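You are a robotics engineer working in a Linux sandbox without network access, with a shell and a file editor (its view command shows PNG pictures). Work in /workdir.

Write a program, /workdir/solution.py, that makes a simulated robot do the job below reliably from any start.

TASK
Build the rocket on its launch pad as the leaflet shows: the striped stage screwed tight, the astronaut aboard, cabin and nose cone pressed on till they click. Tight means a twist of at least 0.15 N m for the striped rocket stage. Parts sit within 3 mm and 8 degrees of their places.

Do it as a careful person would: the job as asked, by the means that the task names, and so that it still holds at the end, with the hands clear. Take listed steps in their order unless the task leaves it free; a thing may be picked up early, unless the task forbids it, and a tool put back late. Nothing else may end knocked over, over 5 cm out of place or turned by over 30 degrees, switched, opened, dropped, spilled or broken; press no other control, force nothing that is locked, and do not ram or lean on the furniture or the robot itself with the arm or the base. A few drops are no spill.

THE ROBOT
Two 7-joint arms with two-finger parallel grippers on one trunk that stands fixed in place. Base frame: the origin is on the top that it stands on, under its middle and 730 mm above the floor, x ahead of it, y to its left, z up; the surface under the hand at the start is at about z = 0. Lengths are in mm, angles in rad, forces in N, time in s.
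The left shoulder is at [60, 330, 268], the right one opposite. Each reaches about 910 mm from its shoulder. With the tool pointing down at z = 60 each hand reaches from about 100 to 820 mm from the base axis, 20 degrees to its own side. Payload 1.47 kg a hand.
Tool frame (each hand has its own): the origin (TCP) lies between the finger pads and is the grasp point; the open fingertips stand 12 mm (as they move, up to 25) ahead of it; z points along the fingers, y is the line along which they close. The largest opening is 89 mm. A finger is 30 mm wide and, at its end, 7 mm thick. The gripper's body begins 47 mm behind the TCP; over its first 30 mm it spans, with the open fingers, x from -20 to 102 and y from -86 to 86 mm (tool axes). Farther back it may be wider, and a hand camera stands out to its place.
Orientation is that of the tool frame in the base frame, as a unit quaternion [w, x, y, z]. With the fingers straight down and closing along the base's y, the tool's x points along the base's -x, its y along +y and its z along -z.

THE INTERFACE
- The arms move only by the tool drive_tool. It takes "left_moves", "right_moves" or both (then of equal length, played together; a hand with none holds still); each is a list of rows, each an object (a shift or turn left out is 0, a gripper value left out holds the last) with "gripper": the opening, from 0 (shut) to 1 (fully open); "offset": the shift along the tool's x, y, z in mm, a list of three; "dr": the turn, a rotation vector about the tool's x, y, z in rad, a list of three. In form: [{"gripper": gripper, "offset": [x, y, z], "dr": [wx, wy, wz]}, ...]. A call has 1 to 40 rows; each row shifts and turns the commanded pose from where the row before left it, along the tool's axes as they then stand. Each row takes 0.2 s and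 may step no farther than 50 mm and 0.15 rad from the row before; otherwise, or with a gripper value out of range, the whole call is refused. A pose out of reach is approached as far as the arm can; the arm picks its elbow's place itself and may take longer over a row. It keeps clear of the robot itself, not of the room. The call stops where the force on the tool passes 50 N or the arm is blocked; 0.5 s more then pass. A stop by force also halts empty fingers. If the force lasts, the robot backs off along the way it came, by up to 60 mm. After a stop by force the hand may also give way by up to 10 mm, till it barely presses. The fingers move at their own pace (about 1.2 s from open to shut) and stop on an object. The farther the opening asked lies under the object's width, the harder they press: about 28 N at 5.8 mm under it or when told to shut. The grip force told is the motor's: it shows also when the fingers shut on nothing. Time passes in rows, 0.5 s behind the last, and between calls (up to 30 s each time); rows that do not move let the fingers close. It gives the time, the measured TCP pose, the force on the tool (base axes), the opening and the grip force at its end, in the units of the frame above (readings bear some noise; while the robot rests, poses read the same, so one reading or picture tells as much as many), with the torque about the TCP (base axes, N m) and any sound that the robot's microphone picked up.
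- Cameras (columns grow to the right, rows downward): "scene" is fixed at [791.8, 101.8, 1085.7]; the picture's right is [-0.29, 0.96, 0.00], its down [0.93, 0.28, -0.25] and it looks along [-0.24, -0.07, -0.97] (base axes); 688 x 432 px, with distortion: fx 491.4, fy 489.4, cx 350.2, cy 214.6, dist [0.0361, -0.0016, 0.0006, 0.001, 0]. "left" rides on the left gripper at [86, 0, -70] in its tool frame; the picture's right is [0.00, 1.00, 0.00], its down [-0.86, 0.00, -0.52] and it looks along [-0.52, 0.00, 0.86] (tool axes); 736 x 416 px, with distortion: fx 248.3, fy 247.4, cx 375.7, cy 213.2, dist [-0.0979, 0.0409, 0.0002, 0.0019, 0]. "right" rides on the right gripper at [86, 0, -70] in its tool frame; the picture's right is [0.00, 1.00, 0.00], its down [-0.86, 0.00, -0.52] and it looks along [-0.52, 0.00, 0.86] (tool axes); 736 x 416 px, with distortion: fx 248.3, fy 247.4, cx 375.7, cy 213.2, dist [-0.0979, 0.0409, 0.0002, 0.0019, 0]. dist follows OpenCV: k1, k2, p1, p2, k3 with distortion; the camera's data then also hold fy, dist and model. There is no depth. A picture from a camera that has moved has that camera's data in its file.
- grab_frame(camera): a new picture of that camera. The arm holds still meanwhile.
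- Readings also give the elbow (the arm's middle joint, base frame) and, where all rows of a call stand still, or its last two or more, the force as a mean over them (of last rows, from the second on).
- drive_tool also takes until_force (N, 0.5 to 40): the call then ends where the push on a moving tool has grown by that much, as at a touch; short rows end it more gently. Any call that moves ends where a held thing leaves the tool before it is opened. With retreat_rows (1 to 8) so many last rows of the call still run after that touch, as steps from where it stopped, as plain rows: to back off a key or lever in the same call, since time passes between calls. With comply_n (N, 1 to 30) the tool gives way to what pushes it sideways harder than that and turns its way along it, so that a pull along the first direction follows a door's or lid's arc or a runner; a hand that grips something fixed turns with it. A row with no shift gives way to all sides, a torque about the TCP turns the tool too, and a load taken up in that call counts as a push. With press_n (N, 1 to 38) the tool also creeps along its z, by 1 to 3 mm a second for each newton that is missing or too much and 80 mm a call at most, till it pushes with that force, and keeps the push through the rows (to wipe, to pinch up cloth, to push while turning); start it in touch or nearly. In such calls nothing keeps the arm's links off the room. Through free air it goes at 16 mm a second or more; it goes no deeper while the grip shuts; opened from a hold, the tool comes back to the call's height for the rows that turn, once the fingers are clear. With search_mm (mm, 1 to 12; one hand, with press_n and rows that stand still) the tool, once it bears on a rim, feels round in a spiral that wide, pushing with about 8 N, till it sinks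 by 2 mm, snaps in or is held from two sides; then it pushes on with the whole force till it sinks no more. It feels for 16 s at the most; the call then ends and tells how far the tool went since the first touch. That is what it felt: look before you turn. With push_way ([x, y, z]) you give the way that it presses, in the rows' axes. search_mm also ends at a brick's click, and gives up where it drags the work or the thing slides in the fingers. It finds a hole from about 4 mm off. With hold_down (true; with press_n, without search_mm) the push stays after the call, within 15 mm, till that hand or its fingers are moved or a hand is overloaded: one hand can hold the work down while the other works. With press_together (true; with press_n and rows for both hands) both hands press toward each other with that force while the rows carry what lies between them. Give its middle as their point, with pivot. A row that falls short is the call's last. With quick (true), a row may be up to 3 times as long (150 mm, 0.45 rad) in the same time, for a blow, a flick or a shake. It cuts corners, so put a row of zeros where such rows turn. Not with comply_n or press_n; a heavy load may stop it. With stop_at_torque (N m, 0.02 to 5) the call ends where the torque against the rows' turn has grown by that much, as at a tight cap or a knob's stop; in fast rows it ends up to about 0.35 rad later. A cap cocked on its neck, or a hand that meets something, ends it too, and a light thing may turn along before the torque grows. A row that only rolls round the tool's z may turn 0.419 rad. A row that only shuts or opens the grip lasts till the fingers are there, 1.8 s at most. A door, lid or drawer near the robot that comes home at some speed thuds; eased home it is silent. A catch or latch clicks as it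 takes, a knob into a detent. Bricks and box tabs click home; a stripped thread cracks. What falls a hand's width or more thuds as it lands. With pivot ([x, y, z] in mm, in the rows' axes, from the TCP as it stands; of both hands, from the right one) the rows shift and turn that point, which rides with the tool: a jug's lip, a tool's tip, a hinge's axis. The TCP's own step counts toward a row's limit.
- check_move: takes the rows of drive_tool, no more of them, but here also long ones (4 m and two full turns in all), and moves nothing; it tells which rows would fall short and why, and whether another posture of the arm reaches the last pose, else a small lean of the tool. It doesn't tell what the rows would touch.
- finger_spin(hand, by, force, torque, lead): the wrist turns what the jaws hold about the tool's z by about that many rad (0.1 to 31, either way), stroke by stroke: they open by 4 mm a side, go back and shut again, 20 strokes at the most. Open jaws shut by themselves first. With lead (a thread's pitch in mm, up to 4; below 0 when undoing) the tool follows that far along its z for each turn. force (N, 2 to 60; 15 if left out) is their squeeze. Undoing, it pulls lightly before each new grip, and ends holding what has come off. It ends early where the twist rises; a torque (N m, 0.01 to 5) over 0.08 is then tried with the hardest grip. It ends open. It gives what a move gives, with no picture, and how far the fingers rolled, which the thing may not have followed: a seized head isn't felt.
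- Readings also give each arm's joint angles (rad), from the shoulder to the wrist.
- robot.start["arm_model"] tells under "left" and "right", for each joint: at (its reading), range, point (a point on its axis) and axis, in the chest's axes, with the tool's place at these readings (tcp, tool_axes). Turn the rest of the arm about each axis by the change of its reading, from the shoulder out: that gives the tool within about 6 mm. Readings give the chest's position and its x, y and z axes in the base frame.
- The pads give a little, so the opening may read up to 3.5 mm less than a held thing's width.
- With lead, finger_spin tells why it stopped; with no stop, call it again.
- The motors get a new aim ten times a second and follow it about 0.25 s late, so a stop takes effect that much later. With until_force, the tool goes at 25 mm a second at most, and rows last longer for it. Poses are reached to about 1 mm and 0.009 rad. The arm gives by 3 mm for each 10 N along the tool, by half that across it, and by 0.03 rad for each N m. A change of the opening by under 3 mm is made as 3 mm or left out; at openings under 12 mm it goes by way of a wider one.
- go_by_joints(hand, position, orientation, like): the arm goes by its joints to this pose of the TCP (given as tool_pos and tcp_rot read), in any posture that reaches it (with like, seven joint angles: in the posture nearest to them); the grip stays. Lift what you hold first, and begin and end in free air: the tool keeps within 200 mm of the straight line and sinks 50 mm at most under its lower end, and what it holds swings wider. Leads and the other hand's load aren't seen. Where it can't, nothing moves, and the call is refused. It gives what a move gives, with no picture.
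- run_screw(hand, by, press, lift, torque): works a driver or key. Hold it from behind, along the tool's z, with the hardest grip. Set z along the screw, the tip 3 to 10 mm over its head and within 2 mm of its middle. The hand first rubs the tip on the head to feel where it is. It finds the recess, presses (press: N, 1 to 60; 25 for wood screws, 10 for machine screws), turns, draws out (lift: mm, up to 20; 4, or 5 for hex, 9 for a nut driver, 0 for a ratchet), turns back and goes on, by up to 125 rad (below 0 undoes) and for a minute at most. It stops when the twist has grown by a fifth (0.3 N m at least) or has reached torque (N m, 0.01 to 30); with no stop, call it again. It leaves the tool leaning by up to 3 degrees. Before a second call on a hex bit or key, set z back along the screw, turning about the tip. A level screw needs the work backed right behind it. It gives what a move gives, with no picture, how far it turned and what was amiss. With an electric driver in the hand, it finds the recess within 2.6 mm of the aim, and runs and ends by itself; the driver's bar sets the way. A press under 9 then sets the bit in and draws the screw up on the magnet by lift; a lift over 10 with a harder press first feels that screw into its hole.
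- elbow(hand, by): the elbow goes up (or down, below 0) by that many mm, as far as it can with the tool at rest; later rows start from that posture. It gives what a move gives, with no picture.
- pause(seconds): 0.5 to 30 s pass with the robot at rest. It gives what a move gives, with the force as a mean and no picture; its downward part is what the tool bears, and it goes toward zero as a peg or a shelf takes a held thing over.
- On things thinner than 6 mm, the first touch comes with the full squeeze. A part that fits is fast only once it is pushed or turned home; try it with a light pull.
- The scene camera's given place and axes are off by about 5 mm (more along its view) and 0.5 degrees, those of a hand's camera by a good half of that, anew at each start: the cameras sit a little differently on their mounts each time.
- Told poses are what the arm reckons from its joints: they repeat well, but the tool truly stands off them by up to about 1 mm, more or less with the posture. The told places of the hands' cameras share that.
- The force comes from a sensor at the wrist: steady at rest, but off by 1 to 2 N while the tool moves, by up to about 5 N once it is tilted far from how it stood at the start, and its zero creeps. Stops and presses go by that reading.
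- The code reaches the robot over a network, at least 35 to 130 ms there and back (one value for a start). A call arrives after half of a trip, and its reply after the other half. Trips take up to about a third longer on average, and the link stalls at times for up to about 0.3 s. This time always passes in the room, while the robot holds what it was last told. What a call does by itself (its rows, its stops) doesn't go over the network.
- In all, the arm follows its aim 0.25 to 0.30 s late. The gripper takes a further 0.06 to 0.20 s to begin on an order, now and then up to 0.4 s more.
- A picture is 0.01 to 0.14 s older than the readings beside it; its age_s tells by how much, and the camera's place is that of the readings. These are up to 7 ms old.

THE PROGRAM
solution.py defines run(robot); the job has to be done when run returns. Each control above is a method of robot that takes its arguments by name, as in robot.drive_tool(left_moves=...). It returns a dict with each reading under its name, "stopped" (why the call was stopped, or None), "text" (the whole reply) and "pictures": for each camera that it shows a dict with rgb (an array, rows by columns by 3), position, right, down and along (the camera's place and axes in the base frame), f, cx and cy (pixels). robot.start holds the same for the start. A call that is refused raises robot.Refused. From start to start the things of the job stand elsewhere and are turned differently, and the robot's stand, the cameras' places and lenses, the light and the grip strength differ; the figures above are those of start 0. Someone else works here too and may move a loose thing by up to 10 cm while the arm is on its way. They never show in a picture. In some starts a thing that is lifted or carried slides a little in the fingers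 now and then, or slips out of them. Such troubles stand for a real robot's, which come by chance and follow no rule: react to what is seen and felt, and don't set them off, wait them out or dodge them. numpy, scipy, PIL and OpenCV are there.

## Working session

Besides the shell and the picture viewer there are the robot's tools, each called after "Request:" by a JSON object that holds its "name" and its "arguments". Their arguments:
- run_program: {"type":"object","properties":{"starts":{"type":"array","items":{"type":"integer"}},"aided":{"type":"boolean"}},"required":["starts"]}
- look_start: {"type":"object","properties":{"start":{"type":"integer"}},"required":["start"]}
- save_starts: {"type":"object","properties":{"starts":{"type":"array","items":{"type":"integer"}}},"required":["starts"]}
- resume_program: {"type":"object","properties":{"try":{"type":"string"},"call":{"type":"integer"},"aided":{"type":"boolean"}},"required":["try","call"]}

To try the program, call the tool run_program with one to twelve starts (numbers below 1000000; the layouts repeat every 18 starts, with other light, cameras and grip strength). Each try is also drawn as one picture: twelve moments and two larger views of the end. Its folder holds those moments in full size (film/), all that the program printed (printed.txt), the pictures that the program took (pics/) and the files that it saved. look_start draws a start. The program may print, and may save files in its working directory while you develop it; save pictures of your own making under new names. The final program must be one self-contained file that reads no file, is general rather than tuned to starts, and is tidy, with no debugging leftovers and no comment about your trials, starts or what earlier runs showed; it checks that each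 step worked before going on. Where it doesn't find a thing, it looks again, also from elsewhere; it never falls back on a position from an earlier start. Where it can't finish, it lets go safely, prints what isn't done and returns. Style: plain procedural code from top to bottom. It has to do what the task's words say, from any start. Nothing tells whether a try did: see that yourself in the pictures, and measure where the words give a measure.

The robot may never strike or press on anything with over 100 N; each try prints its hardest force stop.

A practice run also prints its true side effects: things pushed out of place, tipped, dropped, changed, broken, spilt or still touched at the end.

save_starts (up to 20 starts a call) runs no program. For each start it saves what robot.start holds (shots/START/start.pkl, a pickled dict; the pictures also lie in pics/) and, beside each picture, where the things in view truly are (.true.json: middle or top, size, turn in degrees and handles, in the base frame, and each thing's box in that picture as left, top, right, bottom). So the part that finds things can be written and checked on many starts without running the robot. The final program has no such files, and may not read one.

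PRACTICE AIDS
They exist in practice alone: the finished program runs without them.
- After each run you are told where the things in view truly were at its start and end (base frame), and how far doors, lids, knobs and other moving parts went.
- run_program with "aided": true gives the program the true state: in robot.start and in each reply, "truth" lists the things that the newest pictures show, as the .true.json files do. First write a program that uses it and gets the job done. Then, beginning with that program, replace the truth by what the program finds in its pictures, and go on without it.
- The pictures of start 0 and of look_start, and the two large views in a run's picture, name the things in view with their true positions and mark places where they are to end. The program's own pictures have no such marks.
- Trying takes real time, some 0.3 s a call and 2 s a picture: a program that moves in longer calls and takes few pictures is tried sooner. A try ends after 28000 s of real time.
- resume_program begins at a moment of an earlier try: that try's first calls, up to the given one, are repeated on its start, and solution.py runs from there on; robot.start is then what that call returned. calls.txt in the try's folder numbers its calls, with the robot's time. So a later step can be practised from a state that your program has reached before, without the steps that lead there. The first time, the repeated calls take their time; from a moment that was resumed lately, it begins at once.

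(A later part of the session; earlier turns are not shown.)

```bash
cd /workdir && cat src/g_find.py
```

```text
# ------------------------------------------------------------------------------------- finding

# The ranges of each paint's warmth (red over blue), tint (green over both) and lightness, as
# logarithms of their ratios to the table's, and of the share of print around it.
PAINTS = {
    "red": dict(warmth=(0.4, 9), tint=(-9, -0.12)),
    "orange": dict(warmth=(0.55, 9), tint=(-0.14, 0.2)),
    "wood": dict(warmth=(0.25, 0.7), tint=(0.0, 0.2)),
    "yellow": dict(warmth=(0.015, 0.9), lightness=(-0.1, 9)),
    "blue": dict(warmth=(-9, -0.4)),
    "bluish": dict(warmth=(-9, -0.21)),
    "glass": dict(warmth=(-9, -0.21)),
    "slate": dict(warmth=(-0.28, -0.115), lightness=(-9, 0.1)),
    "grey": dict(warmth=(-0.14, -0.035), lightness=(-0.1, 0.35)),
    "steel": dict(warmth=(-0.2, -0.035)),
    "white": dict(warmth=(-0.2, 0.1), lightness=(0.17, 9)),
    "black": dict(lightness=(-9, -0.6)),
    "paper": dict(warmth=(-0.07, 0.12), print=(0.5, 9)),
}

# For each kind of thing: the leans of its axis in which it can rest, the turn about that axis that
# leaves it as it was (0 for any), and the paint that it is first noticed by.
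LOOKS = {
    "leaflet": ((0,), 2 * np.pi, "paper"),
    "fin board": ((0,), 2 * np.pi, "slate"),
    "hull board": ((0,), np.pi, "slate"),
    "pad": ((0,), np.pi / 2, "grey"),
    "nozzle": ((0, 1.97, np.pi), 0, "black"),
    "tail": ((0, 1.57, np.pi), np.pi / 2, "white"),
    "fin": ((0, 1.57, -1.57), 2 * np.pi, "red"),
    "ring": ((0, 1.57), 0, "blue"),
    "stage": ((0, 1.57, np.pi), 0, "white"),
    "cabin": ((0, 1.57, np.pi), 0, "blue"),
    "astronaut": ((0, 1.57), 0, "orange"),
    "nose": ((0, 1.85), 0, "red"),
}
FURNITURE = ("leaflet", "fin board", "hull board", "pad")

# Steps (shift and turn) that shake a doubtful fit out of a wrong match: they tip a part about its foot, or shift it.
SHAKES = [size * np.r_[15 * level(angle), level(angle + np.pi / 2)] for size in (0.35, 0.2) for angle in np.arange(6) * np.pi / 3 + size * 3]
SHAKES += [np.r_[corner, 0, 0, 0] for corner in itertools.product((2.5, -2.5), repeat=3)]


def cover(view, mask, points):
    """Blacks out in a mask what the hull of some points covers."""
    points = points[carry(inverse(camera_pose(view)), points)[:, 2] > 12]
    if len(points) > 2:
        cv2.fillConvexPoly(mask, cv2.convexHull(np.clip(project(view, points), -3000, 3000).astype(np.int32)), 0)


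def mask_robot(view):
    """Notes which pixels show no arm at all, and which at least not the arm of the other hand."""
    directions = unit([d for d in itertools.product((-1, 0, 1), repeat=3) if any(d)])
    mask = np.ones(view["rgb"].shape[:2], np.float32)
    if view["camera"] in HANDS:
        mask[-40:, 130:-110] = 0
    for hand in sorted(HANDS, key=lambda hand: hand == view["camera"]):
        view["unobstructed"] = mask.copy() if hand == view["camera"] else mask
        (centres,), radii = arm_balls(hand, joint_angles(hand)[None], finger_gap(hand))
        for centre, radius in zip(centres, radii):
            if np.linalg.norm(centre - view["told"][:3, 3]) > radius + 25:
                cover(view, mask, centre + (radius + 2) * directions)
    view["free"] = mask


def gauge_table(views):
    """Notes the table's colour as each camera shows it."""
    grid = np.array(list(itertools.product(range(200, 660, 12), range(-600, 600, 12), [0.0])))
    for camera in {view["camera"] for view in views}:
        colours = []
        for view in (view for view in views if view["camera"] == camera):
            pixels = project(view, grid)
            colours.append(np.log(sample(view["rgb"], pixels)[:, 0] + 4)[in_picture(view, pixels) & (sample(view["free"], pixels)[:, 0] == 1)])
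        colours = np.vstack(colours)
        warmth = colours[:, 0] - colours[:, 2]
        usual = max(warmth[::20], key=lambda value: (np.abs(warmth - value) < 0.02).sum())
        STATE["table"][camera] = np.median(colours[np.abs(warmth - usual) < 0.03], 0)


def in_range(values, low, high, blur):
    return (np.tanh((values - low) / (blur + 0.15 * abs(low))) - np.tanh((values - high) / (blur + 0.15 * abs(high)))) / 2


def paint_map(view, paint):
    """How well each pixel fits a paint, from 0 to 1."""
    if "colours" not in view:
        logs = (np.log(view["rgb"] + 4) - STATE["table"][view["camera"]]).astype(np.float32)
        warmth, bright = logs[..., 0] - logs[..., 2], logs.max(2)
        slate = in_range(warmth, *PAINTS["slate"]["warmth"], 0.012)
        ground = (slate + in_range(warmth, -0.035, 0.035, 0.012)) * view["free"] * (bright > -0.9) + 1e-4
        total, weight = (cv2.blur(cv2.blur(image.astype(np.float32), (91, 91)), (91, 91)) for image in (ground * (bright + 0.25 * slate), ground))
        ink = (cv2.morphologyEx(bright, cv2.MORPH_BLACKHAT, np.ones((5, 5))) > 0.08) & (bright > -0.7)
        view["colours"] = dict(warmth=warmth, tint=logs[..., 1] - logs[..., ::2].mean(2),
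                               print=cv2.blur(cv2.morphologyEx(ink.astype(np.float32), cv2.MORPH_CLOSE, np.ones((37, 37))), (7, 7)),
                               lightness=bright - total / weight + np.clip(view["rgb"].min(2) - 215, 0, 30) / 200)
    if paint not in view:
        view[paint] = np.prod([in_range(view["colours"][key], *limits, 0.04 if key == "lightness" else 0.012)
                               for key, limits in PAINTS[paint].items()], 0).astype(np.float32)
    return view[paint]


def unexplained(view, names):
    """A mask of the pixels that neither the robot nor a known thing takes, save for the named ones and the flat ones."""
    mask = view["free"].copy()
    for name, thing in STATE["things"].items():
        if name not in names and name not in FURNITURE[1:]:
            for piece in thing["shape"]["pieces"]:
                cover(view, mask, carry(thing["pose"], piece["corners"]))
    mask[[0, -1]] = mask[:, [0, -1]] = 0
    return mask


def view_weight(view, points):
    return (view["focal"][0] / np.maximum(np.linalg.norm(points - view["told"][:3, 3], axis=-1), 200)) ** 2


def sureness(paint, upward):
    """How surely a paint shows as such on a side that faces so far up: white is shaded, glass gleams."""
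    return np.clip(upward, 0.3, 1) if paint == "white" else 0.15 if paint == "glass" else 1


def paint_scores(shape, poses, views, maps):
    """How much of the right paint the shape would cover in each pose, less the wrong paint."""
    some = slice(240)
    points = shape["spots"][some] @ poses[:, :3, :3].transpose(0, 2, 1) + poses[:, None, :3, 3]
    normals = shape["normals"][some] @ poses[:, :3, :3].transpose(0, 2, 1)
    total = np.zeros(len(poses))
    for view, images in zip(views, maps):
        pixels = project(view, points)
        areas = np.maximum((normals * unit(view["told"][:3, 3] - points)).sum(2), 0) * view_weight(view, poses[:1, :3, 3])
        for paint, image in images.items():
            own = shape["paints"][some] == paint
            if own.any():
                total += (np.maximum(sample(image, pixels[:, own]), -sureness(paint, normals[:, own, 2])) * areas[:, own]).sum(1)
    return total


def likely_places(kind, views, maps, middle, within):
    """The places where a patch of the shape's main paint and size is seen."""
    shape, paint = SHAPES[kind], LOOKS[kind][2]
    pitch = shape["radius"] / 8
    steps = np.arange(-within - 3 * shape["radius"], within + 3 * shape["radius"], pitch)
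    grid = np.stack(np.meshgrid(middle[0] + steps, middle[1] + steps, 6 + 0.8 * shape["spots"][shape["paints"] == paint, 2].mean()), -1)[:, :, 0]
    heat, weight = 0, 0.1
    for view, images in zip(views, maps):
        values, share = sample(images[paint], project(view, grid)), view_weight(view, grid)
        heat, weight = heat + share * np.maximum(values, 0), weight + share * np.abs(values)
    heat = cv2.GaussianBlur(heat / weight, (0, 0), 2.5)
    heat -= np.max([cv2.morphologyEx(heat, cv2.MORPH_OPEN, line.astype(np.uint8)) for line in (np.ones((1, 29)), np.ones((29, 1)), np.eye(21), np.eye(21)[::-1])], 0)
    peaks = (heat == cv2.dilate(heat, np.ones((9, 9)))) & (heat > 0.03) & (np.linalg.norm((grid - middle)[..., :2], axis=2) < within)
    return grid[peaks][np.argsort(-heat[peaks])[:6]]


def nudged(shape, poses, steps, highest):
    """The poses moved by steps (shift and turn), with the shape's lowest point between the table and a height."""
    result = poses.copy()
    result[:, :3, :3] = Rotation.from_rotvec(steps[:, 3:]).as_matrix() @ poses[:, :3, :3]
    result[:, :3, 3] += steps[:, :3] + (poses - result)[:, :3, :3] @ shape["middle"]
    lowest = (result[:, 2, :3] @ shape["corners"].T).min(1) + result[:, 2, 3]
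    result[:, 2, 3] += np.clip(lowest, 0, highest) - lowest
    return result


def rough_poses(kind, place, views, maps):
    """Nudges every resting pose of a thing at a place toward more of the right paint. Gives scores
    and poses, the best first."""
    shape, (leans, period, _), loose = SHAPES[kind], LOOKS[kind], kind not in FURNITURE
    poses = np.array([shift(*place) @ spin(angle) @ spin(lean, X) @ shift(*-shape["middle"]) for lean in leans
                      for angle in np.arange(0, 2 * np.pi if abs(np.sin(lean)) > 0.1 else max(period, 0.1), np.pi / 6)])
    poses = nudged(shape, poses, np.zeros((len(poses), 6)), 6 * loose)
    ways = np.diag([0.2 * shape["radius"], 0.2 * shape["radius"], 4, 0.13, 0.13, 0.2])[[0, 1, 5, 2, 3, 4][:6 if loose else 3]]
    for scale, count in ((1, 36), (1, 12), (0.7, 8), (0.5, 6), (0.35, 6), (0.25, 5), (0.15, 5), (0.08, 5)):
        steps = np.vstack([np.zeros(6), scale * ways, -scale * ways])
        scores = paint_scores(shape, nudged(shape, np.repeat(poses, len(steps), 0), np.tile(steps, (len(poses), 1)), 12 * loose), views, maps)
        here, ahead, back = np.split(scores.reshape(len(poses), -1), [1, 1 + len(ways)], 1)
        shares = np.clip((ahead - back) / np.maximum(4 * here - 2 * (ahead + back), 1e-3), -1, 1)
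        poses, scores = nudged(shape, poses, scale * shares @ ways, 12 * loose), scores.reshape(len(poses), -1).max(1)
        axes, kept = poses[:, :3, 2] + poses[:, :3, 0] * (period > 2), []
        for k in np.argsort(-scores):
            if all(angle_between(axes[k], axes[other]) > 0.25 for other in kept):
                kept.append(k)
        poses, scores = poses[kept[:count]], scores[kept[:count]]
    return list(zip(scores, poses))


def edge_support(shape, pose, views, others, riders=()):
    """For each visible point of a shape's outline, how well an edge in the views bears it out."""
    matches = [match_edges(view, *seen_outline(view, shape, pose, others, riders), 2) for view in views]
    return np.concatenate([clearness * np.exp(-(distance / 1.2) ** 2) for _, distance, clearness in matches])


def paint_support(shape, pose, views, others):
    """The share of a shape's visible paint that the views bear out."""
    paints, areas = [], []
    for view in views:
        eye, points = camera_pose(view)[:3, 3], carry(pose, shape["spots"])
        facing, pixels = (shape["normals"] @ pose[:3, :3].T * unit(eye - points)).sum(1), project(view, points)
        seen = (facing > 0.2) & in_picture(view, pixels)
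        seen[seen] = ~hidden(points[seen], eye, view["blockers"] + [(shape, pose, 0.6), *others])
        for paint in set(shape["paints"][seen]):
            own = seen & (shape["paints"] == paint)
            paints += list(sample(paint_map(view, paint), pixels[own])[:, 0])
            areas += list(facing[own] * sureness(paint, shape["normals"][own] @ pose[2, :3]) * view_weight(view, points[own]))
    return np.dot(paints, areas) / (np.sum(areas) + 1)


def judge(shape, pose, views, others=()):
    """The evidence for a shape in a pose: all that its edges gather, and the share of its edges and
    paint that the pictures bear out."""
    edges, painted = edge_support(shape, pose, views, others), paint_support(shape, pose, views, others)
    return (edges - 0.2).sum() * painted, edges.sum() / (len(edges) + 10) * painted


def sharpen(kind, pose, views, others):
    """Fits a kind of thing to the edges, from a rough pose. Gives the evidence, the share borne out and the pose."""
    shape = SHAPES[kind]
    slack = (20, 20, 0.3, 0.002, 0.002, 0.3) if kind in FURNITURE else (10, 10, 10, 0.3, 0.3, 0.5)
    close = max(view_weight(view, pose[:3, 3]) for view in views) > 1
    pose = fit(shape, pose, views, (12, 8, 5, 3, 2)[0 if kind in FURNITURE else 2 - close:], slack, others=others)
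    if LOOKS[kind][1] == np.pi / 2:
        pose = max((pose @ spin(angle) for angle in np.arange(9) * np.pi / 18), key=lambda pose: judge(shape, pose, views, others)[0])
        pose = fit(shape, pose, views, (3, 2), slack, others=others)
    return (*judge(shape, pose, views, others), pose)


def sightings(name, views, masks, middle, within, others):
    """The best pose of a thing at each place where it may be, with the share of it that is borne out."""
    kind = kind_of(name)
    shape = SHAPES[kind]
    maps = [{paint: (2 * paint_map(view, paint) - 1) * mask for paint in set(shape["paints"])} for view, mask in zip(views, masks)]
    rough = sorted((rough_poses(kind, place, views, maps) for place in likely_places(kind, views, maps, middle, within)), key=lambda poses: -poses[0][0])
    groups = [[pose for score, pose in poses if score > max(0.6 * poses[0][0], 0.15 * rough[0][0][0], 0)] for poses in rough[:4]]
    if name in STATE["things"] and np.linalg.norm(middle_of(name) - middle) < within:
        groups.append([pose_of(name), fit(shape, pose_of(name), views, (12, 8, 5), (10, 10, 0.1, 0.002, 0.002, 0.02), others=others)])
    result = []
    for poses in filter(None, groups):
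        place = carry(poses[0], shape["middle"])
        nearby = [solid for solid in others if np.linalg.norm(carry(solid[1], solid[0]["middle"]) - place) < solid[0]["radius"] + shape["radius"] + 100]
        best = sorted(views, key=lambda view: -view_weight(view, place) * sample(view["free"], project(view, carry(poses[0], shape["spots"]))).mean()
                      * in_picture(view, project(view, place)))[:3 + 2 * (kind in FURNITURE)]
        entry = max((sharpen(kind, pose, best, nearby) for pose in poses), key=lambda entry: entry[0])
        for step in SHAKES[:len(SHAKES) * (kind not in FURNITURE)]:
            if 0.06 < entry[1] < 0.45:
                entry = max(entry, sharpen(kind, moved(entry[2], step, carry(entry[2], shape["middle"])), best, nearby), key=lambda entry: entry[0])
        if np.pi in LOOKS[kind][0]:
            flipped = entry[2] @ shift(*2 * shape["middle"]) @ spin(np.pi, X)
            entry = max(entry, sharpen(kind, flipped, best, nearby), key=lambda entry: entry[0])
        result.append(entry)
    return result


def search(names, views, middle, within):
    """Looks for things within a distance of a place. Gives for those found how much is borne out, and the pose."""
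    masks, others = [unexplained(view, names) for view in views], solids(names)
    places, found = [], {}
    for row, name in enumerate(names):
        shape = SHAPES[kind_of(name)]
        for _, share, pose in sorted(sightings(name, views, masks, middle, within, others), key=lambda entry: -entry[0]):
            place = carry(pose, shape["middle"])
            column = next((k for k, other in enumerate(places) if np.linalg.norm(other - place) < 0.7 * shape["radius"]), len(places))
            places += [place] * (column == len(places))
            doubted = any(name == other and np.linalg.norm(place - spot) < 20 for other, spot in STATE["not there"])
            found.setdefault((row, column), (share * (0.5 if doubted and within > 150 else 1), pose))
    gains = [[np.log1p(found.get((row, column), (0,))[0] / 0.05) for column in range(len(places))] for row in range(len(names))]
    return {names[row]: found[row, column] for row, column in zip(*linear_sum_assignment(gains, maximize=True)) if (row, column) in found}
```

```bash
cd /workdir && cat src/h_locate.py src/m_main.py src/z_dev.py
```

```text
# ------------------------------------------------------------------------------------ locating

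TABLE_MIDDLE = np.array([420.0, 0.0, 0.0])
LOOK_ALIKES = (("nozzle",), ("stage", "tail"), ("cabin", "ring"), ("nose",), ("astronaut",))

# Rounds of places that each hand looks at, on its own side of the table: x, y and the camera's heading.
LOOKOUTS = (((540, 20, 2.6), (330, 230, -1.57), (520, 340, 3.14)),
            ((680, 160, 3.14), (470, 520, -2.4), (200, 150, -0.6), (470, 200, 1.9)))
WIDE = ((0.9, 330, 0.2), (-1.3, 330, 0.2))
ALL_ROUND = ((-1.7, 260, 0.1), (-0.9, 200, 0.35), (0, 215, -0.15), (0.9, 260, 0.4), (1.7, 215, 0.0))


def overview(lookouts):
    """Views of the whole table."""
    views = []
    for hand, side in zip(HANDS, (1, -1)):
        park(other_hand(hand))
        for x, y, yaw in lookouts:
            if visit(hand, [looking_at((x, side * y, 0), distance, side * yaw, 0.33) for distance in (450, 480)]) is not None:
                views.append(snap(hand))
    park("right")
    return views + [snap("scene")]


def find(names, views, middle, within, least=0.1):
    """Notes the places of the named things that the views show clearly enough. Gives their names."""
    found = {name: pose for name, (share, pose) in search(names, views, middle, within).items() if share > least}
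    for name, pose in found.items():
        note(name, pose)
    return list(found)


def survey():
    """Finds the leaflet, the boards, the pad and the parts, and how the cameras sit on their mounts."""
    note("stand", np.eye(4))
    for hand in HANDS:
        drive(hand, shift(z=max(0, 350 - STATE["aim"][hand][2, 3])) @ STATE["aim"][hand])
    views = []
    for lookouts in LOOKOUTS:
        views += overview(lookouts)
        sight_fingers(views)
        gauge_table(views)
        if len([name for names in (FURNITURE[:1], FURNITURE[1:3], FURNITURE[3:]) for name in find(names, views, TABLE_MIDDLE, 680)]) == len(FURNITURE):
            break
    if "pad" not in STATE["things"]:
        raise Trouble("the launch pad is not to be seen")
    boards = [name for name in FURNITURE[1:3] if name in STATE["things"]]
    for board in boards:
        hand = nearest_hands(middle_of(board))[0]
        views += look_round(hand, middle_of(board), [(0, 380, 0.25)])
        park(hand)
    calibrate(boards + ["pad"], views, (8, 5, 3, 2, 1.5))
    if "leaflet" in STATE["things"]:
        align_leaflet(views)
    if "fin board" in boards:
        for k, name in enumerate(FINS):
            note(name, pose_of("fin board") @ shift(-84.6, 50 * k - 65, 13))
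    for names in LOOK_ALIKES:
        find(names, views, TABLE_MIDDLE, 680)
    study_pad()


def align_leaflet(views):
    """Slides and turns the leaflet onto its edges: the arms pass close by it."""
    for changes in ([shift(0, y) @ spin(angle) for y in range(-30, 31, 2) for angle in np.arange(-0.12, 0.125, 0.01)],
                    [shift(x) for x in range(-80, 81, 2)]):
        note("leaflet", scan(SHAPES["leaflet"], pose_of("leaflet"), views, np.array(changes)))
    refit("leaflet", views, (3, 2), (5, 5, 0.3, 0.002, 0.002, 0.05))


def study_pad():
    """Measures the pad, and with it the cameras, from close by and all round."""
    for _ in range(3):
        middle, views = middle_of("pad"), []
        for hand in HANDS:
            park(other_hand(hand))
            views += look_round(hand, middle - 12 * Z, ALL_ROUND)
        if views and find(["pad"], views, middle, 140) and min(judge(SHAPES["pad"], pose_of("pad"), [view])[1] for view in views) > 0.05:
            calibrate(["pad"], views, (5, 3, 2, 2, 1.5, 1.5))
            return
        find(["pad"], overview(LOOKOUTS[0]), TABLE_MIDDLE, 680)
    raise Trouble("the launch pad could not be measured")


def refit(name, views, reaches, slack):
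    """Moves a thing onto its edges in the views, without spinning a round one. Gives the share of it that they bear out."""
    thing, others = STATE["things"][name], solids([name], middle_of(name), 150)
    before, pose = thing["pose"], fit(thing["shape"], thing["pose"], views, reaches, slack, others=others)
    if not LOOKS[thing["kind"]][1]:
        pose[:3, :3] = swing(before[:3, 2], pose[:3, 2]) @ before[:3, :3]
    note(name, pose)
    return judge(thing["shape"], thing["pose"], views, others)[1]


def measure(name, views):
    """Fits a loose part closely; one that stands nearly upright stands quite so. Gives the share borne out."""
    share = refit(name, views, (3, 2, 1.5), (20, 20, 20, 0.5, 0.5, 0.5))
    if name not in FINS and angle_between(pose_of(name)[:3, 2], Z) < 0.05:
        note(name, moved(pose_of(name), np.r_[0, 0, 0, turn_vector(swing(pose_of(name)[:3, 2], Z))], middle_of(name)))
        share = refit(name, views, (2, 1.5), (5, 5, 5, 0.001, 0.001, 0.3))
    return share


def locate(name, attempt):
    """Finds a loose part, looking ever wider till close views bear it out. Gives the hand that looked and its views."""
    kin = [other for group in (*LOOK_ALIKES, (name,) * (name in FINS)) if name in group for other in group if other not in STATE["rocket"]]
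    for hand in HANDS:
        set_gap(hand, FULL_GAP)
    last = middle_of(name) * [1, 1, 0] if name in STATE["things"] else None
    if last is not None and STATE["things"][name].pop("fallen", False):
        del STATE["things"][name]
    for lookouts in (None, WIDE, *LOOKOUTS):
        if lookouts is WIDE and last is not None:
            hand = nearest_hands(last)[0]
            park(other_hand(hand))
            find([name], look_round(hand, last, WIDE) + [snap("scene")], last, 260)
        elif lookouts in LOOKOUTS:
            find(kin, overview(lookouts), TABLE_MIDDLE, 680)
        for _ in range(2):
            if name not in STATE["things"]:
                break
            middle = middle_of(name)
            for hand in nearest_hands(middle)[::-1 if attempt % 3 == 2 else 1]:
                park(other_hand(hand))
                views = look_closely(hand, middle)
                if len(views) == 2:
                    break
            found = search(kin, views, middle, 130) if views else {}
            for other, (share, pose) in found.items():
                if share > (0.2 if other == name else 0.45):
                    note(other, pose)
            if found.get(name, (0,))[0] <= 0.2:
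                STATE["not there"].append((name, middle))
                del STATE["things"][name]
            elif np.linalg.norm(middle_of(name) - middle) < 30:
                measure(name, views)
                return hand, views
    raise Trouble(f"the {name} is not to be found")


def move_rocket(pose):
    change = pose @ inverse(pose_of("pad"))
    for name in ["pad", *STATE["rocket"]]:
        note(name, change @ pose_of(name))


def track_rocket(views, within=15, but=None):
    """Follows the pad with all that is on it, but for one part, within a distance of where it was.
    Tells whether the views bear it out."""
    shape, names = SHAPES["pad"], ["pad", *(name for name in STATE["rocket"] if name != but)]
    rest = dict(others=solids(names, middle_of("pad"), 150),
                riders=[(STATE["things"][name]["shape"], inverse(pose_of("pad")) @ pose_of(name)) for name in names[1:]])
    steps = np.arange(-within, within + 0.1, 1.5 if within < 50 else 3)
    shifts = np.array([shift(x, y) for x, y in itertools.product(steps, steps)])
    spins = np.array([spin(angle) for angle in np.arange(-1, 1, 0.02) * (np.pi if within > 50 else 0.3)])
    pose, results = pose_of("pad"), []
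    for changes, credit in ((None, 0.02), (shifts, 0.012), (spins, 0)):
        if changes is not None:
            pose = scan(shape, pose if changes is spins else pose_of("pad"), views, changes, **rest)
        pose = fit(shape, pose, views, (3, 2, 1.5), (3, 3, 0.3, 0.001, 0.001, 0.01), **rest)
        edges = edge_support(shape, pose, views, **rest)
        results.append((edges.sum() / (len(edges) + 10) + credit, pose))
    share, pose = max(results, key=lambda result: result[0])
    print('   track', np.array([r[0] for r in results]), (pose - pose_of("pad"))[:3, 3], 'yaw', round(np.degrees(heading((inverse(pose_of("pad")) @ pose)[:3, 0])), 1))  # DEV
    if share > 0.28:
        move_rocket(pose)
    return share > 0.28


def find_rocket():
    """Looks for a pad that is no longer where it was, with a free hand."""
    hand = next(hand for hand in nearest_hands(middle_of("pad")) if not STATE["held"][hand])
    park(other_hand(hand))
    for stations in (WIDE, ALL_ROUND):
        if track_rocket(look_round(hand, middle_of("pad"), stations), 150):
            track_rocket(look_round(hand, middle_of("pad"), ((1.1, 280, 0.1), (-1.1, 280, 0.1))))
            park(hand)
            return
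    raise Trouble("the launch pad is not to be seen")


# ------------------------------------------------------------------------------------- the job

STEPS = [(make_room, "pad"), (put_on, "nozzle"), (put_on, "tail"), *[(put_on, fin) for fin in FINS], (put_on, "ring"),
         (put_on, "stage"), (screw_tight, "stage"), (put_on, "cabin"), (press_home, "cabin"), (put_on, "astronaut"),
         (put_on, "nose"), (press_home, "nose")]


def free_hands():
    """Brings both hands clear and empty after a step that failed."""
    for hand in HANDS:
        if STATE["held"][hand]:
            try:
                drive(hand, shift(z=50) @ STATE["aim"][hand], 10)
                set_down(hand)
            except Trouble as trouble:
                print(trouble)
        if STATE["held"][hand]:
            drive(hand, shift(z=-STATE["aim"][hand][2, 3]) @ STATE["aim"][hand], 5, until_force=3)
        if STATE["aim"][hand][2, 3] < 280:
            back_off(hand)


def do_step(step, name):
    """Tries a step till it works, five times at the most. Tells whether it did."""
    for attempt in range(5):
        try:
            step(name, attempt)
            return True
        except Trouble as trouble:
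            print(f"{step.__name__} {name}: {trouble}")
            free_hands()
    return False


def run(robot):
    begin(robot)
    homes = {hand: shift(z=max(0, 350 - pose[2, 3])) @ pose for hand, pose in STATE["aim"].items()}
    done = 0
    try:
        survey()
        while done < len(STEPS) and do_step(*STEPS[done]):
            done += 1
        for hand in HANDS:
            visit(hand, [homes[hand]])
    except Trouble as trouble:
        print(trouble)
    print("Not done:", ", ".join(f"{step.__name__} {name}" for step, name in STEPS[done:]) or "nothing")

# ---- development wrapper (not part of the final program)
import pickle, time as _time, traceback, os, sys
np.set_printoptions(precision=2, suppress=True, linewidth=200)
_SHOTS = []
_snap = snap
def snap(camera, tag=''):
    r = STATE["robot"].grab_frame(camera=camera); pic = r["pictures"][camera]
    f = sys._getframe(1); tag = f.f_code.co_name
    while tag in ('look_round', 'sight_on_rocket', 'look_closely'): f = f.f_back; tag = f.f_code.co_name
    _SHOTS.append(dict(pic, tag=tag + ':' + _STEP[0], hand=camera, gap={h: finger_gap(h) for h in HANDS}, truth=r.get('truth'),
                       things={n: t['pose'].copy() for n, t in STATE['things'].items()}, held=dict(STATE['held']), time=STATE['now']['time_s'],
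                       inhand={n: t['in hand'].copy() for n, t in STATE['things'].items() if 'in hand' in t}, rocket=list(STATE['rocket']), table=dict(STATE['table']),
                       cal={k: v.copy() for k, v in STATE['mount error'].items()}, aim={h: told_pose(h) for h in HANDS}, joints={h: joint_angles(h) for h in HANDS}, arms=STATE['arms'], chest=STATE['chest']))
    if r.get('truth'): STATE['truth'] = r['truth']; _watch(r['truth'], camera)
    return make_view(pic, camera)
_LAST = {}
def _watch(truth, camera):
    for t in truth:
        if 'centre' not in t: continue
        c = np.array(t['centre'], float); key = t['name']
        if 'fin' in key and 'board' not in key or [u['name'] for u in truth].count(key) > 1 or 'plug' in key: continue
        if key in _LAST and np.linalg.norm(c - _LAST[key]) > 4 and _WORDS.get(kind_of(_STEP[0]), '?') not in key: print('TRUTH moved', key, _LAST[key], c, 'at', STATE['now']['time_s'], 'step', _STEP[0])
        _LAST[key] = c
    n = STATE['held'].get(camera)
    if n:
        T = [t for t in truth if _WORDS[kind_of(n)] in t['name']]
        if T:
            p = told_pose(camera) @ STATE['things'][n]['in hand']; m = carry(p, SHAPES[kind_of(n)]['middle'])
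            t = min(T, key=lambda t: np.linalg.norm(m - t['centre'])); d = told_pose(camera)[:3, :3].T @ (t['centre'] - m); dt = t['tilt'] - np.degrees(np.arccos(np.clip(p[2, 2], -1, 1)))
            print('TRUTH slid' if np.linalg.norm(d) > 4 or abs(dt) > 4 else '   truth in hand', n, d.round(1), 'dtilt', round(dt, 1))
_act = act
def act(control, **a):
    try: return _act(control, **a)
    finally:
        r = STATE['now']
        h = a.get('hand') or ('left' if 'left_moves' in a else 'right')
        extra = [l for l in r['text'].split('\n') if not l.startswith(('time_s', 'left_', 'right_', 'chest', 'left joints', 'right joints', 'hardest', 'stops so'))]
        extra = [l for l in extra if 'as much as was asked' not in l and 'torque grew by the amount' not in l]
        if extra or VERBOSE:
            print('   .', r['time_s'], control, h, {k: v for k, v in a.items() if 'moves' not in k and k not in ('hand', 'position', 'orientation', 'like')} or '', r[h + '_tool_pos'], 'F', r[h + '_wrist_force'], 'gap', r[h + '_finger_gap'], ' | '.join(extra)[:330])
VERBOSE = False
_STEP = ['']
_WORDS = dict(pad='launch pad', nozzle='nozzle', tail='tail', ring='locking', fin='rocket fin', astronaut='astro', stage='stage', cabin='cabin', nose='nose', leaflet='leaflet')
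def _vs_truth(name, pose):
    m = carry(pose, SHAPES[kind_of(name)]['middle'])
    T = [t for t in STATE.get('truth') or [] if _WORDS.get(kind_of(name), name) in t['name']]
    s = f"at {m.round(1)} tilt {np.degrees(np.arccos(np.clip(pose[2, 2], -1, 1))):.0f}"
    if not T: return s
    t = min(T, key=lambda t: np.linalg.norm(m - t['centre']))
    return s + f" | truth off {(m - t['centre']).round(1)} tilt {t['tilt']} dyaw {np.degrees(wrap(heading(pose[:3, 0]) - np.radians(t['yaw']), LOOKS[kind_of(name)][1] or 1e-9)):.1f}"
_search = search
def search(names, views, middle, within):
    r = _search(names, views, middle, within)
    for n in names: print('   search', n, len(views), within, f'{r[n][0]:.2f} {_vs_truth(n, r[n][1])}' if n in r else 'none')
    return r
_do_step = do_step
def do_step(step, name):
    k = STEPS.index((step, name))
    if k < STATE.get('resume at', 0): return True
    STATE['resume at'] = k
    if not STATE.pop('just resumed', False): checkpoint(f'{k} {step.__name__} {name}')
    _STEP[0] = name
    if k >= STOP_AT: raise Trouble('dev stop')
    return _do_step(step, name)
STOP_AT = 99
LIMIT = 2400
def checkpoint(tag):
    os.makedirs('/workdir/ckpt', exist_ok=True)
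    act('pause', seconds=0.5)
    keep = {k: v for k, v in STATE.items() if k not in ('robot', 'now', 'truth')}
    keep['things'] = {n: {k: v for k, v in t.items() if k not in ('shape', 'views')} for n, t in STATE['things'].items()}
    pickle.dump(keep, open('/workdir/ckpt/%s.pkl' % _key(STATE['now']), 'wb'))
    print('==', tag, 'time', STATE['now']['time_s'], 'call', _CALLS[0], 'real', round(_time.time() - _T0[0]), 'shots', len(_SHOTS), flush=True)
def _key(r):
    return '%.1f_%.0f_%.0f' % (r['time_s'], r['left_tool_pos'][0], r['right_tool_pos'][0])
_survey = survey
def survey():
    robot = STATE['robot']
    if robot.start['time_s'] < 1:
        _survey(); print('   leaflet', _vs_truth('leaflet', pose_of('leaflet'))); print('   pad', _vs_truth('pad', pose_of('pad')), {k: np.r_[v[:3, 3], turn_vector(v[:3, :3]) * 1000].round(1).tolist() for k, v in STATE['mount error'].items()}); return
    import glob
    files = glob.glob('/workdir/ckpt/*.pkl')
    parts = lambda f: [float(x) for x in os.path.basename(f)[:-4].split('_')]
    off = lambda f: abs(parts(f)[0] - robot.start['time_s']) + abs(parts(f)[1] - robot.start['left_tool_pos'][0]) + abs(parts(f)[2] - robot.start['right_tool_pos'][0])
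    print('resumed', min(files, key=off), off(min(files, key=off)))
    STATE.update(pickle.load(open(min(files, key=off), 'rb')), robot=robot, now=robot.start)
    STATE['just resumed'] = True
    for n, t in STATE['things'].items(): t['shape'] = SHAPES[t['kind']]
_CALLS = [0]; _T0 = [0]
class _Counting:
    def __init__(self, robot): self.robot, self.start = robot, robot.start
    def __getattr__(self, name):
        f = getattr(self.robot, name)
        if name == 'Refused': return f
        def call(**a):
            _CALLS[0] += 1
            if _time.time() - _T0[0] > LIMIT: raise RuntimeError('dev time limit')
            return f(**a)
        return call
def show(tag, pose, ref=None):
    p = pose if ref is None else inverse(ref) @ pose
    print('  ', tag, p[:3, 3], 'deg', np.degrees(turn_vector(p[:3, :3])))
_run = run
def run(robot):
    t0 = _T0[0] = _time.time(); c0 = _time.process_time()
    log = open('log.txt', 'w', buffering=1); out = sys.stdout; sys.stdout = log
    try: _run(_Counting(robot))
    except Exception: traceback.print_exc(file=log)
    finally:
        pickle.dump(_SHOTS, open('shots.pkl', 'wb'))
        print('real', round(_time.time() - t0), 'cpu', round(_time.process_time() - c0), 'pictures', len(_SHOTS), 'sim', STATE['now']['time_s'])
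        sys.stdout = out; log.close()
        print(''.join(l for l in open('log.txt') if not l.startswith(('  ', '=='))))
```

```bash
cd /workdir && cat src/i_grasp.py
```

```text
# ------------------------------------------------------------------------------------ handling

# For each kind of part: its width between the pads; the point that it is put on by and how far the
# fingertips go past that point; and the height on its axis that it is turned over by.
GRIPS = {
    "nozzle": (41.5, (0, 0, 4), 2, 6),
    "tail": (48, (0, 0, 30), 11, 22),
    "fin": (4, (29, 0, 39), 11, None),
    "ring": (52, (0, 0, 5), 3, 5),
    "stage": (48, (0, 0, 36), 12, 30),
    "cabin": (48, (0, 0, 24), 11, 20),
    "astronaut": (16, (0, 0, 37), 6, 19),
    "nose": (55, (0, 0, 13), 8, 12),
}
APPROACH = 45
LYING = {"nose": 2.0, "nozzle": 1.97}  # how far the axis of a lying cone is from upright
FIN_SPAN = 45  # from the back of a fin's rib to its outer edge
FIN_STANCE = spin(-0.58, Y)  # a loose fin stands on its tip and the foot of its rib


def grasp_pose(kind, azimuth):
    """The tool's pose, in the part's frame, that a kind of part is put on with."""
    width, point, bite, _ = GRIPS[kind]
    return pointing_down(point, azimuth) @ shift(z=bite - finger_reach(width))


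def turns_of(kind):
    """The turns about its axis that leave a kind of part as it was."""
    return {"fin": np.zeros(1), "tail": np.arange(4) * np.pi / 2}.get(kind, np.arange(16) * np.pi / 8)


def open_grasps(hand, name, grasps, costs, width):
    """Yields those of some grasps that the hand can make, the easiest first: each one's index and
    cost, the fingers' opening and the posture that the approach starts from."""
    thing = STATE["things"][name]
    tools, body = thing["pose"] @ np.array(grasps), np.array([ball for ball in hand_balls(width) if ball[3] > 10])
    fair = np.array([k for k, tool in enumerate(tools) if tool[2, 2] < -0.35 and abs(tool[2, 1]) < 0.4
                     and (depth(thing["shape"], carry(grasps[k], body[:, :3])) + body[:, 3]).max() < 0], int)
    for gap in (width + 16, width + 8)[:2 * bool(len(fair))]:
        joints, effort = postures(hand, tools[fair] @ shift(z=finger_reach(width) - finger_reach(gap)), gap, spare=[name], least=0.3)
        effort += np.array(costs)[fair] + 6 * np.abs(tools[fair, 2, 1]) + 3 * (1 + tools[fair, 2, 2]) + 3 * (gap < width + 16)
        for k in np.argsort(effort)[:min(12, np.isfinite(effort).sum())]:
            way = straight_way(hand, joints[k], tools[fair[k]] @ shift(z=-APPROACH))
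            if way is not None and clearance(hand, way, gap, spare=[name]) > 0.3:
                yield fair[k], effort[k], gap, way[-1]


def best_grasp(hand, name, grasps, costs, width, sequel):
    """The easiest of some grasps that the hand can get to, counting what sequel says it costs to
    go on from there. Gives the cost, the grasp, the part's width in it, the opening and the posture."""
    best = (np.inf,)
    for k, cost, gap, posture in open_grasps(hand, name, grasps, costs, width):
        if cost + 0.3 < best[0]:
            cost += sequel(k)
            if cost < best[0] and plan_travel(hand, pose_of(name) @ grasps[k] @ shift(z=-APPROACH), posture):
                best = cost, grasps[k], width, gap, posture
    return best


def plan_mounting(hand, name, seats):
    """The best grasp for putting a part on one of its seats."""
    kind = kind_of(name)
    azimuths = np.array([0, np.pi]) if kind == "fin" else heading(pose_of(name)[2, :3]) + np.arange(24) * np.pi / 12
    grasps = [grasp_pose(kind, azimuth) for azimuth in azimuths]
    return best_grasp(hand, name, grasps, 2.5 * (azimuths > 0) * (kind == "fin"), GRIPS[kind][0],
                      lambda k: postures(hand, [seat @ grasps[k] for seat in seats], GRIPS[kind][0], spare=[name], least=0.3)[1].min())


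def free_spots(name):
    """The three places on the boards that are farthest from other parts, for each board."""
    spots = []
    for board, places in (("hull board", itertools.product((-60, 0, 60), (-80, 0, 80))), ("fin board", ((55, -80), (55, 80)))):
        if board in STATE["things"]:
            points = carry(pose_of(board), np.array([(x, y, 12.0) for x, y in places]))
            room = np.min([-depth(thing["shape"], carry(inverse(thing["pose"]), points + 10 * Z))
                           for other, thing in STATE["things"].items() if other not in (name, board)], 0)
            spots += [points[k] for k in np.argsort(-room)[:3] if room[k] > 50]
    return spots


def side_grasp(kind, azimuth, lean):
    """The tool's pose, in the part's frame, that takes a round part across its axis."""
    width, _, _, height = GRIPS[kind]
    return pointing_down(height * Z, azimuth, lean) @ shift(z=min(width / 3, 11) - finger_reach(width))


def plan_setting_down(hand, name, grasp):
    """Ways to set down a part that is held by a grasp, the best first: each one's cost and tool pose.
    It may lean as far as it rights itself from; else it is laid where a next grasp can stand it up."""
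    shape, kind = SHAPES[kind_of(name)], kind_of(name)
    standing = FIN_STANCE @ grasp if name in FINS else grasp
    lean, side = angle_between(standing[:3, 2], -Z), np.sign(standing[2, 0] + 1e-9)
    steady = 0.1 if name in FINS else 0.65 * np.arctan2(shape["corners"][:, 0].max(), shape["middle"][2])
    spots = sorted(free_spots(name), key=lambda spot: np.linalg.norm(spot - shoulder_of(hand)))[:3]
    ways = [(np.inf, None)]
    for left, price in ((0, 0), (steady / 2, 1), (steady, 5), (LYING.get(kind, np.pi / 2), 14)):
        if price < ways[0][0] and abs(lean - left) < 1.2 and left < 2 * lean + 0.01 and spots:
            tools = np.array([pointing_down(spot, yaw, side * (lean - left)) for spot in spots for yaw in np.arange(8) * np.pi / 4])
            tools[:, 2, 3] -= (carry(inverse(grasp), shape["corners"]) @ tools[0, 2, :3]).min()
            parts = tools @ inverse(grasp)
            costs = price + postures(hand, tools, GRIPS[kind][0] + 14, spare=[name], least=0.3)[1]
            costs += np.linalg.norm((parts[:, :3, 3] + 200 * parts[:, :3, 2] - TABLE_MIDDLE)[:, :2], axis=1) / 200
            if left > 1 and name not in FINS:
                again = [side_grasp(kind, heading(parts[0, 2, :3]) + azimuth, tilt) for azimuth, tilt in ((0, 1.1), (np.pi, -1.1))]
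                costs += np.min([postures(hand, parts @ other, GRIPS[kind][0] + 16, spare=[name], least=0.3)[1] for other in again], 0).clip(0, 10)
            ways = sorted(ways + list(zip(costs, tools)), key=lambda way: way[0])
    return ways


def plan_turning(hand, name):
    """The best grasp for setting a round part down elsewhere, upright if it can be."""
    up = pose_of(name)[2, :3]
    choices = [(heading(up) + azimuth, lean, lift) for azimuth in (np.arange(12) * np.pi / 6 if abs(up[2]) > 0.8 else (0, np.pi))
               for lean in np.arange(-2.6, 2.61, 0.2 + 0.2 * (abs(up[2]) > 0.8)) for lift in (0, 4, 8)]
    grasps = [shift(*lift * up) @ side_grasp(name, azimuth, lean) for azimuth, lean, lift in choices]
    return best_grasp(hand, name, grasps, [0.3 * lift + 4 * abs(lean) for _, lean, lift in choices], GRIPS[name][0],
                      lambda k: plan_setting_down(hand, name, grasps[k])[0][0])


def plan_edge_grasp(hand, name):
    """The best grasp for taking a fin that lies flat by its edges, clear of where it is put on by."""
    up, lifts = np.sign(pose_of(name)[2, 1]) * Y, np.arange(0, 3.1, 0.75)
    across = frame((FIN_SPAN / 2, 0, 15), np.array([-Z, np.cross(up, Z), -up]).T)
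    grasps = [across @ shift(z=2.5 - lift - finger_reach(FIN_SPAN)) for lift in lifts]
    return best_grasp(hand, name, grasps, 2 * lifts, FIN_SPAN, lambda k: 0)


def fit_in_hand(name, view):
    """How a held part sits in the fingers: as it did, unless the view bears out a slide clearly better."""
    thing, tool = STATE["things"][name], view["tool"]
    shape, others = thing["shape"], solids([name], tool[:3, 3], 150)
    ahead, roll = (0.12, 0.004) if name in FINS else (1, 0.1)
    poses = [fit(shape, tool @ thing["in hand"], [view], (3, 2, 1.5), (ahead, 0.2, 0.15, 0.004, 0.003, roll), tool[:3, :3], others)]
    for slide, swivel in itertools.product((0, 3, 6, 10, -3), (0, 0.12, -0.12)):
        pose = tool @ shift(z=slide) @ spin(swivel, Y) @ thing["in hand"]
        poses.append(fit(shape, pose, [view], (5, 3, 2, 1.5), (ahead, 0.3, 4, 0.01, 0.1, roll), tool[:3, :3], others))
    evidence = [(edge_support(shape, pose, [view], others) - 0.2).sum() for pose in poses]
    print('   in hand evidence', np.round(evidence))  # DEV
    evidence[0] += 0.15 * abs(evidence[0]) + 5
    best = poses[np.argmax(evidence)]
    pixels = np.abs(project(view, carry(best, shape["corners"])) - project(view, carry(poses[0], shape["corners"]))).max()
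    print('   pixels', pixels)  # DEV
    return inverse(tool) @ (poses[0] if name in FINS and pixels < 4.5 else best)


def look_in_hand(hand):
    """Measures how the part sits in the fingers. Gives the view."""
    view, name = snap(hand), STATE["held"][hand]
    thing = STATE["things"][name]
    was = thing["in hand"]  # DEV
    thing["in hand"] = fit_in_hand(name, view)
    show('in hand', thing["in hand"] @ inverse(was))  # DEV
    note(name, view["tool"] @ thing["in hand"])
    return view


def pick_up(hand, name, views, grasp, width, gap, posture):
    """Takes a part by a planned grasp, after a last look, and lifts it. If the other hand holds it, that lets go."""
    thing = STATE["things"][name]
    set_gap(hand, gap)
    if not travel(hand, thing["pose"] @ grasp @ shift(z=-APPROACH), posture):
        raise Trouble(f"the {hand} hand did not get to the {name}")
    view, before = snap(hand), thing["pose"]
    measure(name, views + [view])
    share = judge(thing["shape"], thing["pose"], [view], solids([name], middle_of(name), 150))[1]
    show(f'last look, share {share:.2f}', thing["pose"], before)  # DEV
    if share < 0.15:
        raise Trouble(f"the {name} is no longer where it was")
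    tare(hand)
    drive(hand, thing["pose"] @ grasp @ shift(z=-30), 20)
    drive(hand, thing["pose"] @ grasp, 4, until_force=6)
    if np.linalg.norm((told_pose(hand) - thing["pose"] @ grasp)[:3, 3]) > 3:
        raise Trouble(f"the fingers met something beside the {name}")
    gap = set_gap(hand, 0)
    print('   gripped', name, gap, STATE["now"][hand + "_gripper_force"])  # DEV
    if not max(width - 3.6, 1.5) < gap < width + 3:
        raise Trouble(f"the fingers missed the {name}")
    if STATE["held"][other_hand(hand)]:
        back_off(other_hand(hand))
    STATE["held"][hand], thing["in hand"], thing["width"] = name, inverse(grasp), gap
    drive(hand, shift(z=35) @ STATE["aim"][hand], 12)
    look_in_hand(hand)


def back_off(hand):
    """Opens the fingers and draws them back."""
    STATE["held"][hand] = None
    set_gap(hand, max(finger_gap(hand) + 14, 20))
    drive(hand, STATE["aim"][hand] @ shift(z=-APPROACH), 15)


def set_down(hand):
    """Sets the held part down on a free place of a board."""
    name = STATE["held"][hand]
    thing = STATE["things"][name]
    for _ in range(3):
        grasp = inverse(thing["in hand"])
        goals = [tool for cost, tool in plan_setting_down(hand, name, grasp)[:8] if np.isfinite(cost)]
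        goal = next((tool for tool in goals if visit(hand, [shift(z=25) @ tool], 2) is not None), None)
        if goal is None:
            raise Trouble(f"no free place for the {name}")
        look_in_hand(hand)
        if angle_between(thing["in hand"][:3, 2], grasp[2, :3]) < 0.06:
            break
    print('   set down lean', np.degrees(angle_between(thing["pose"][:3, 2], Z)).round(), 'tool', np.degrees(angle_between(goal[:3, 2], -Z)).round(), middle_of(name))  # DEV
    tare(hand)
    drive(hand, shift(z=-8) @ goal, 2.5, until_force=3)
    bear_down(hand, 0, 1)
    back_off(hand)
    axis = thing["pose"][:3, 2]
    if axis[2] > 0.7 and name not in FINS:
        thing["pose"] = frame(thing["pose"][:3, 3] * [1, 1, 0] + 12 * Z, swing(axis, Z) @ thing["pose"][:3, :3])


def choose_hand(hand, planner, easy):
    """Plans a grasp with a hand and, unless that is easy, with the other one too. Gives the better hand, its cost and its plan."""
    costs = []
    for hand in (hand, other_hand(hand), hand):
        park(other_hand(hand))
        cost, *plan = planner(hand)
        print('   planned', hand, cost)  # DEV
        if cost < easy or costs and cost <= costs[-1]:
            break
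        costs.append(cost)
    return hand, cost, plan


def rearrange(hand, name, views):
    """Moves a part that is badly placed for taking to a free place, upright if it can."""
    hand, cost, plan = choose_hand(hand, lambda hand: plan_turning(hand, name), 20)
    if not np.isfinite(cost):
        raise Trouble(f"no grasp for the {name}")
    pick_up(hand, name, views, *plan)
    set_down(hand)


def hold_out(hand, name, views):
    """Takes a fin that lies flat and holds it upright for the other hand. Gives that hand and its views of the fin."""
    giver, cost, plan = choose_hand(hand, lambda hand: plan_edge_grasp(hand, name), 20)
    if not np.isfinite(cost):
        raise Trouble(f"no grasp for the {name}")
    pick_up(giver, name, views, *plan)
    taker, side, grasp = other_hand(giver), (1 if giver == "left" else -1), inverse(STATE["things"][name]["in hand"])
    poses = np.array([shift(x, side * y, 190) @ spin(-side * angle - heading(grasp[:3, 2])) for x in (440, 520) for y in (-120, 0, 120) for angle in (0.8, 1.2, 1.6)])
    prices = np.min([postures(taker, poses @ grasp_pose("fin", azimuth))[1] for azimuth in (0, np.pi)], 0)
    if visit(giver, poses @ grasp, prices=prices) is None:
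        raise Trouble(f"the {giver} hand can't hold out the {name}")
    views = look_closely(taker, middle_of(name))
    if not views or not find([name], views, middle_of(name), 30):
        raise Trouble(f"the {name} is not seen in the {giver} hand")
    return taker, views
```

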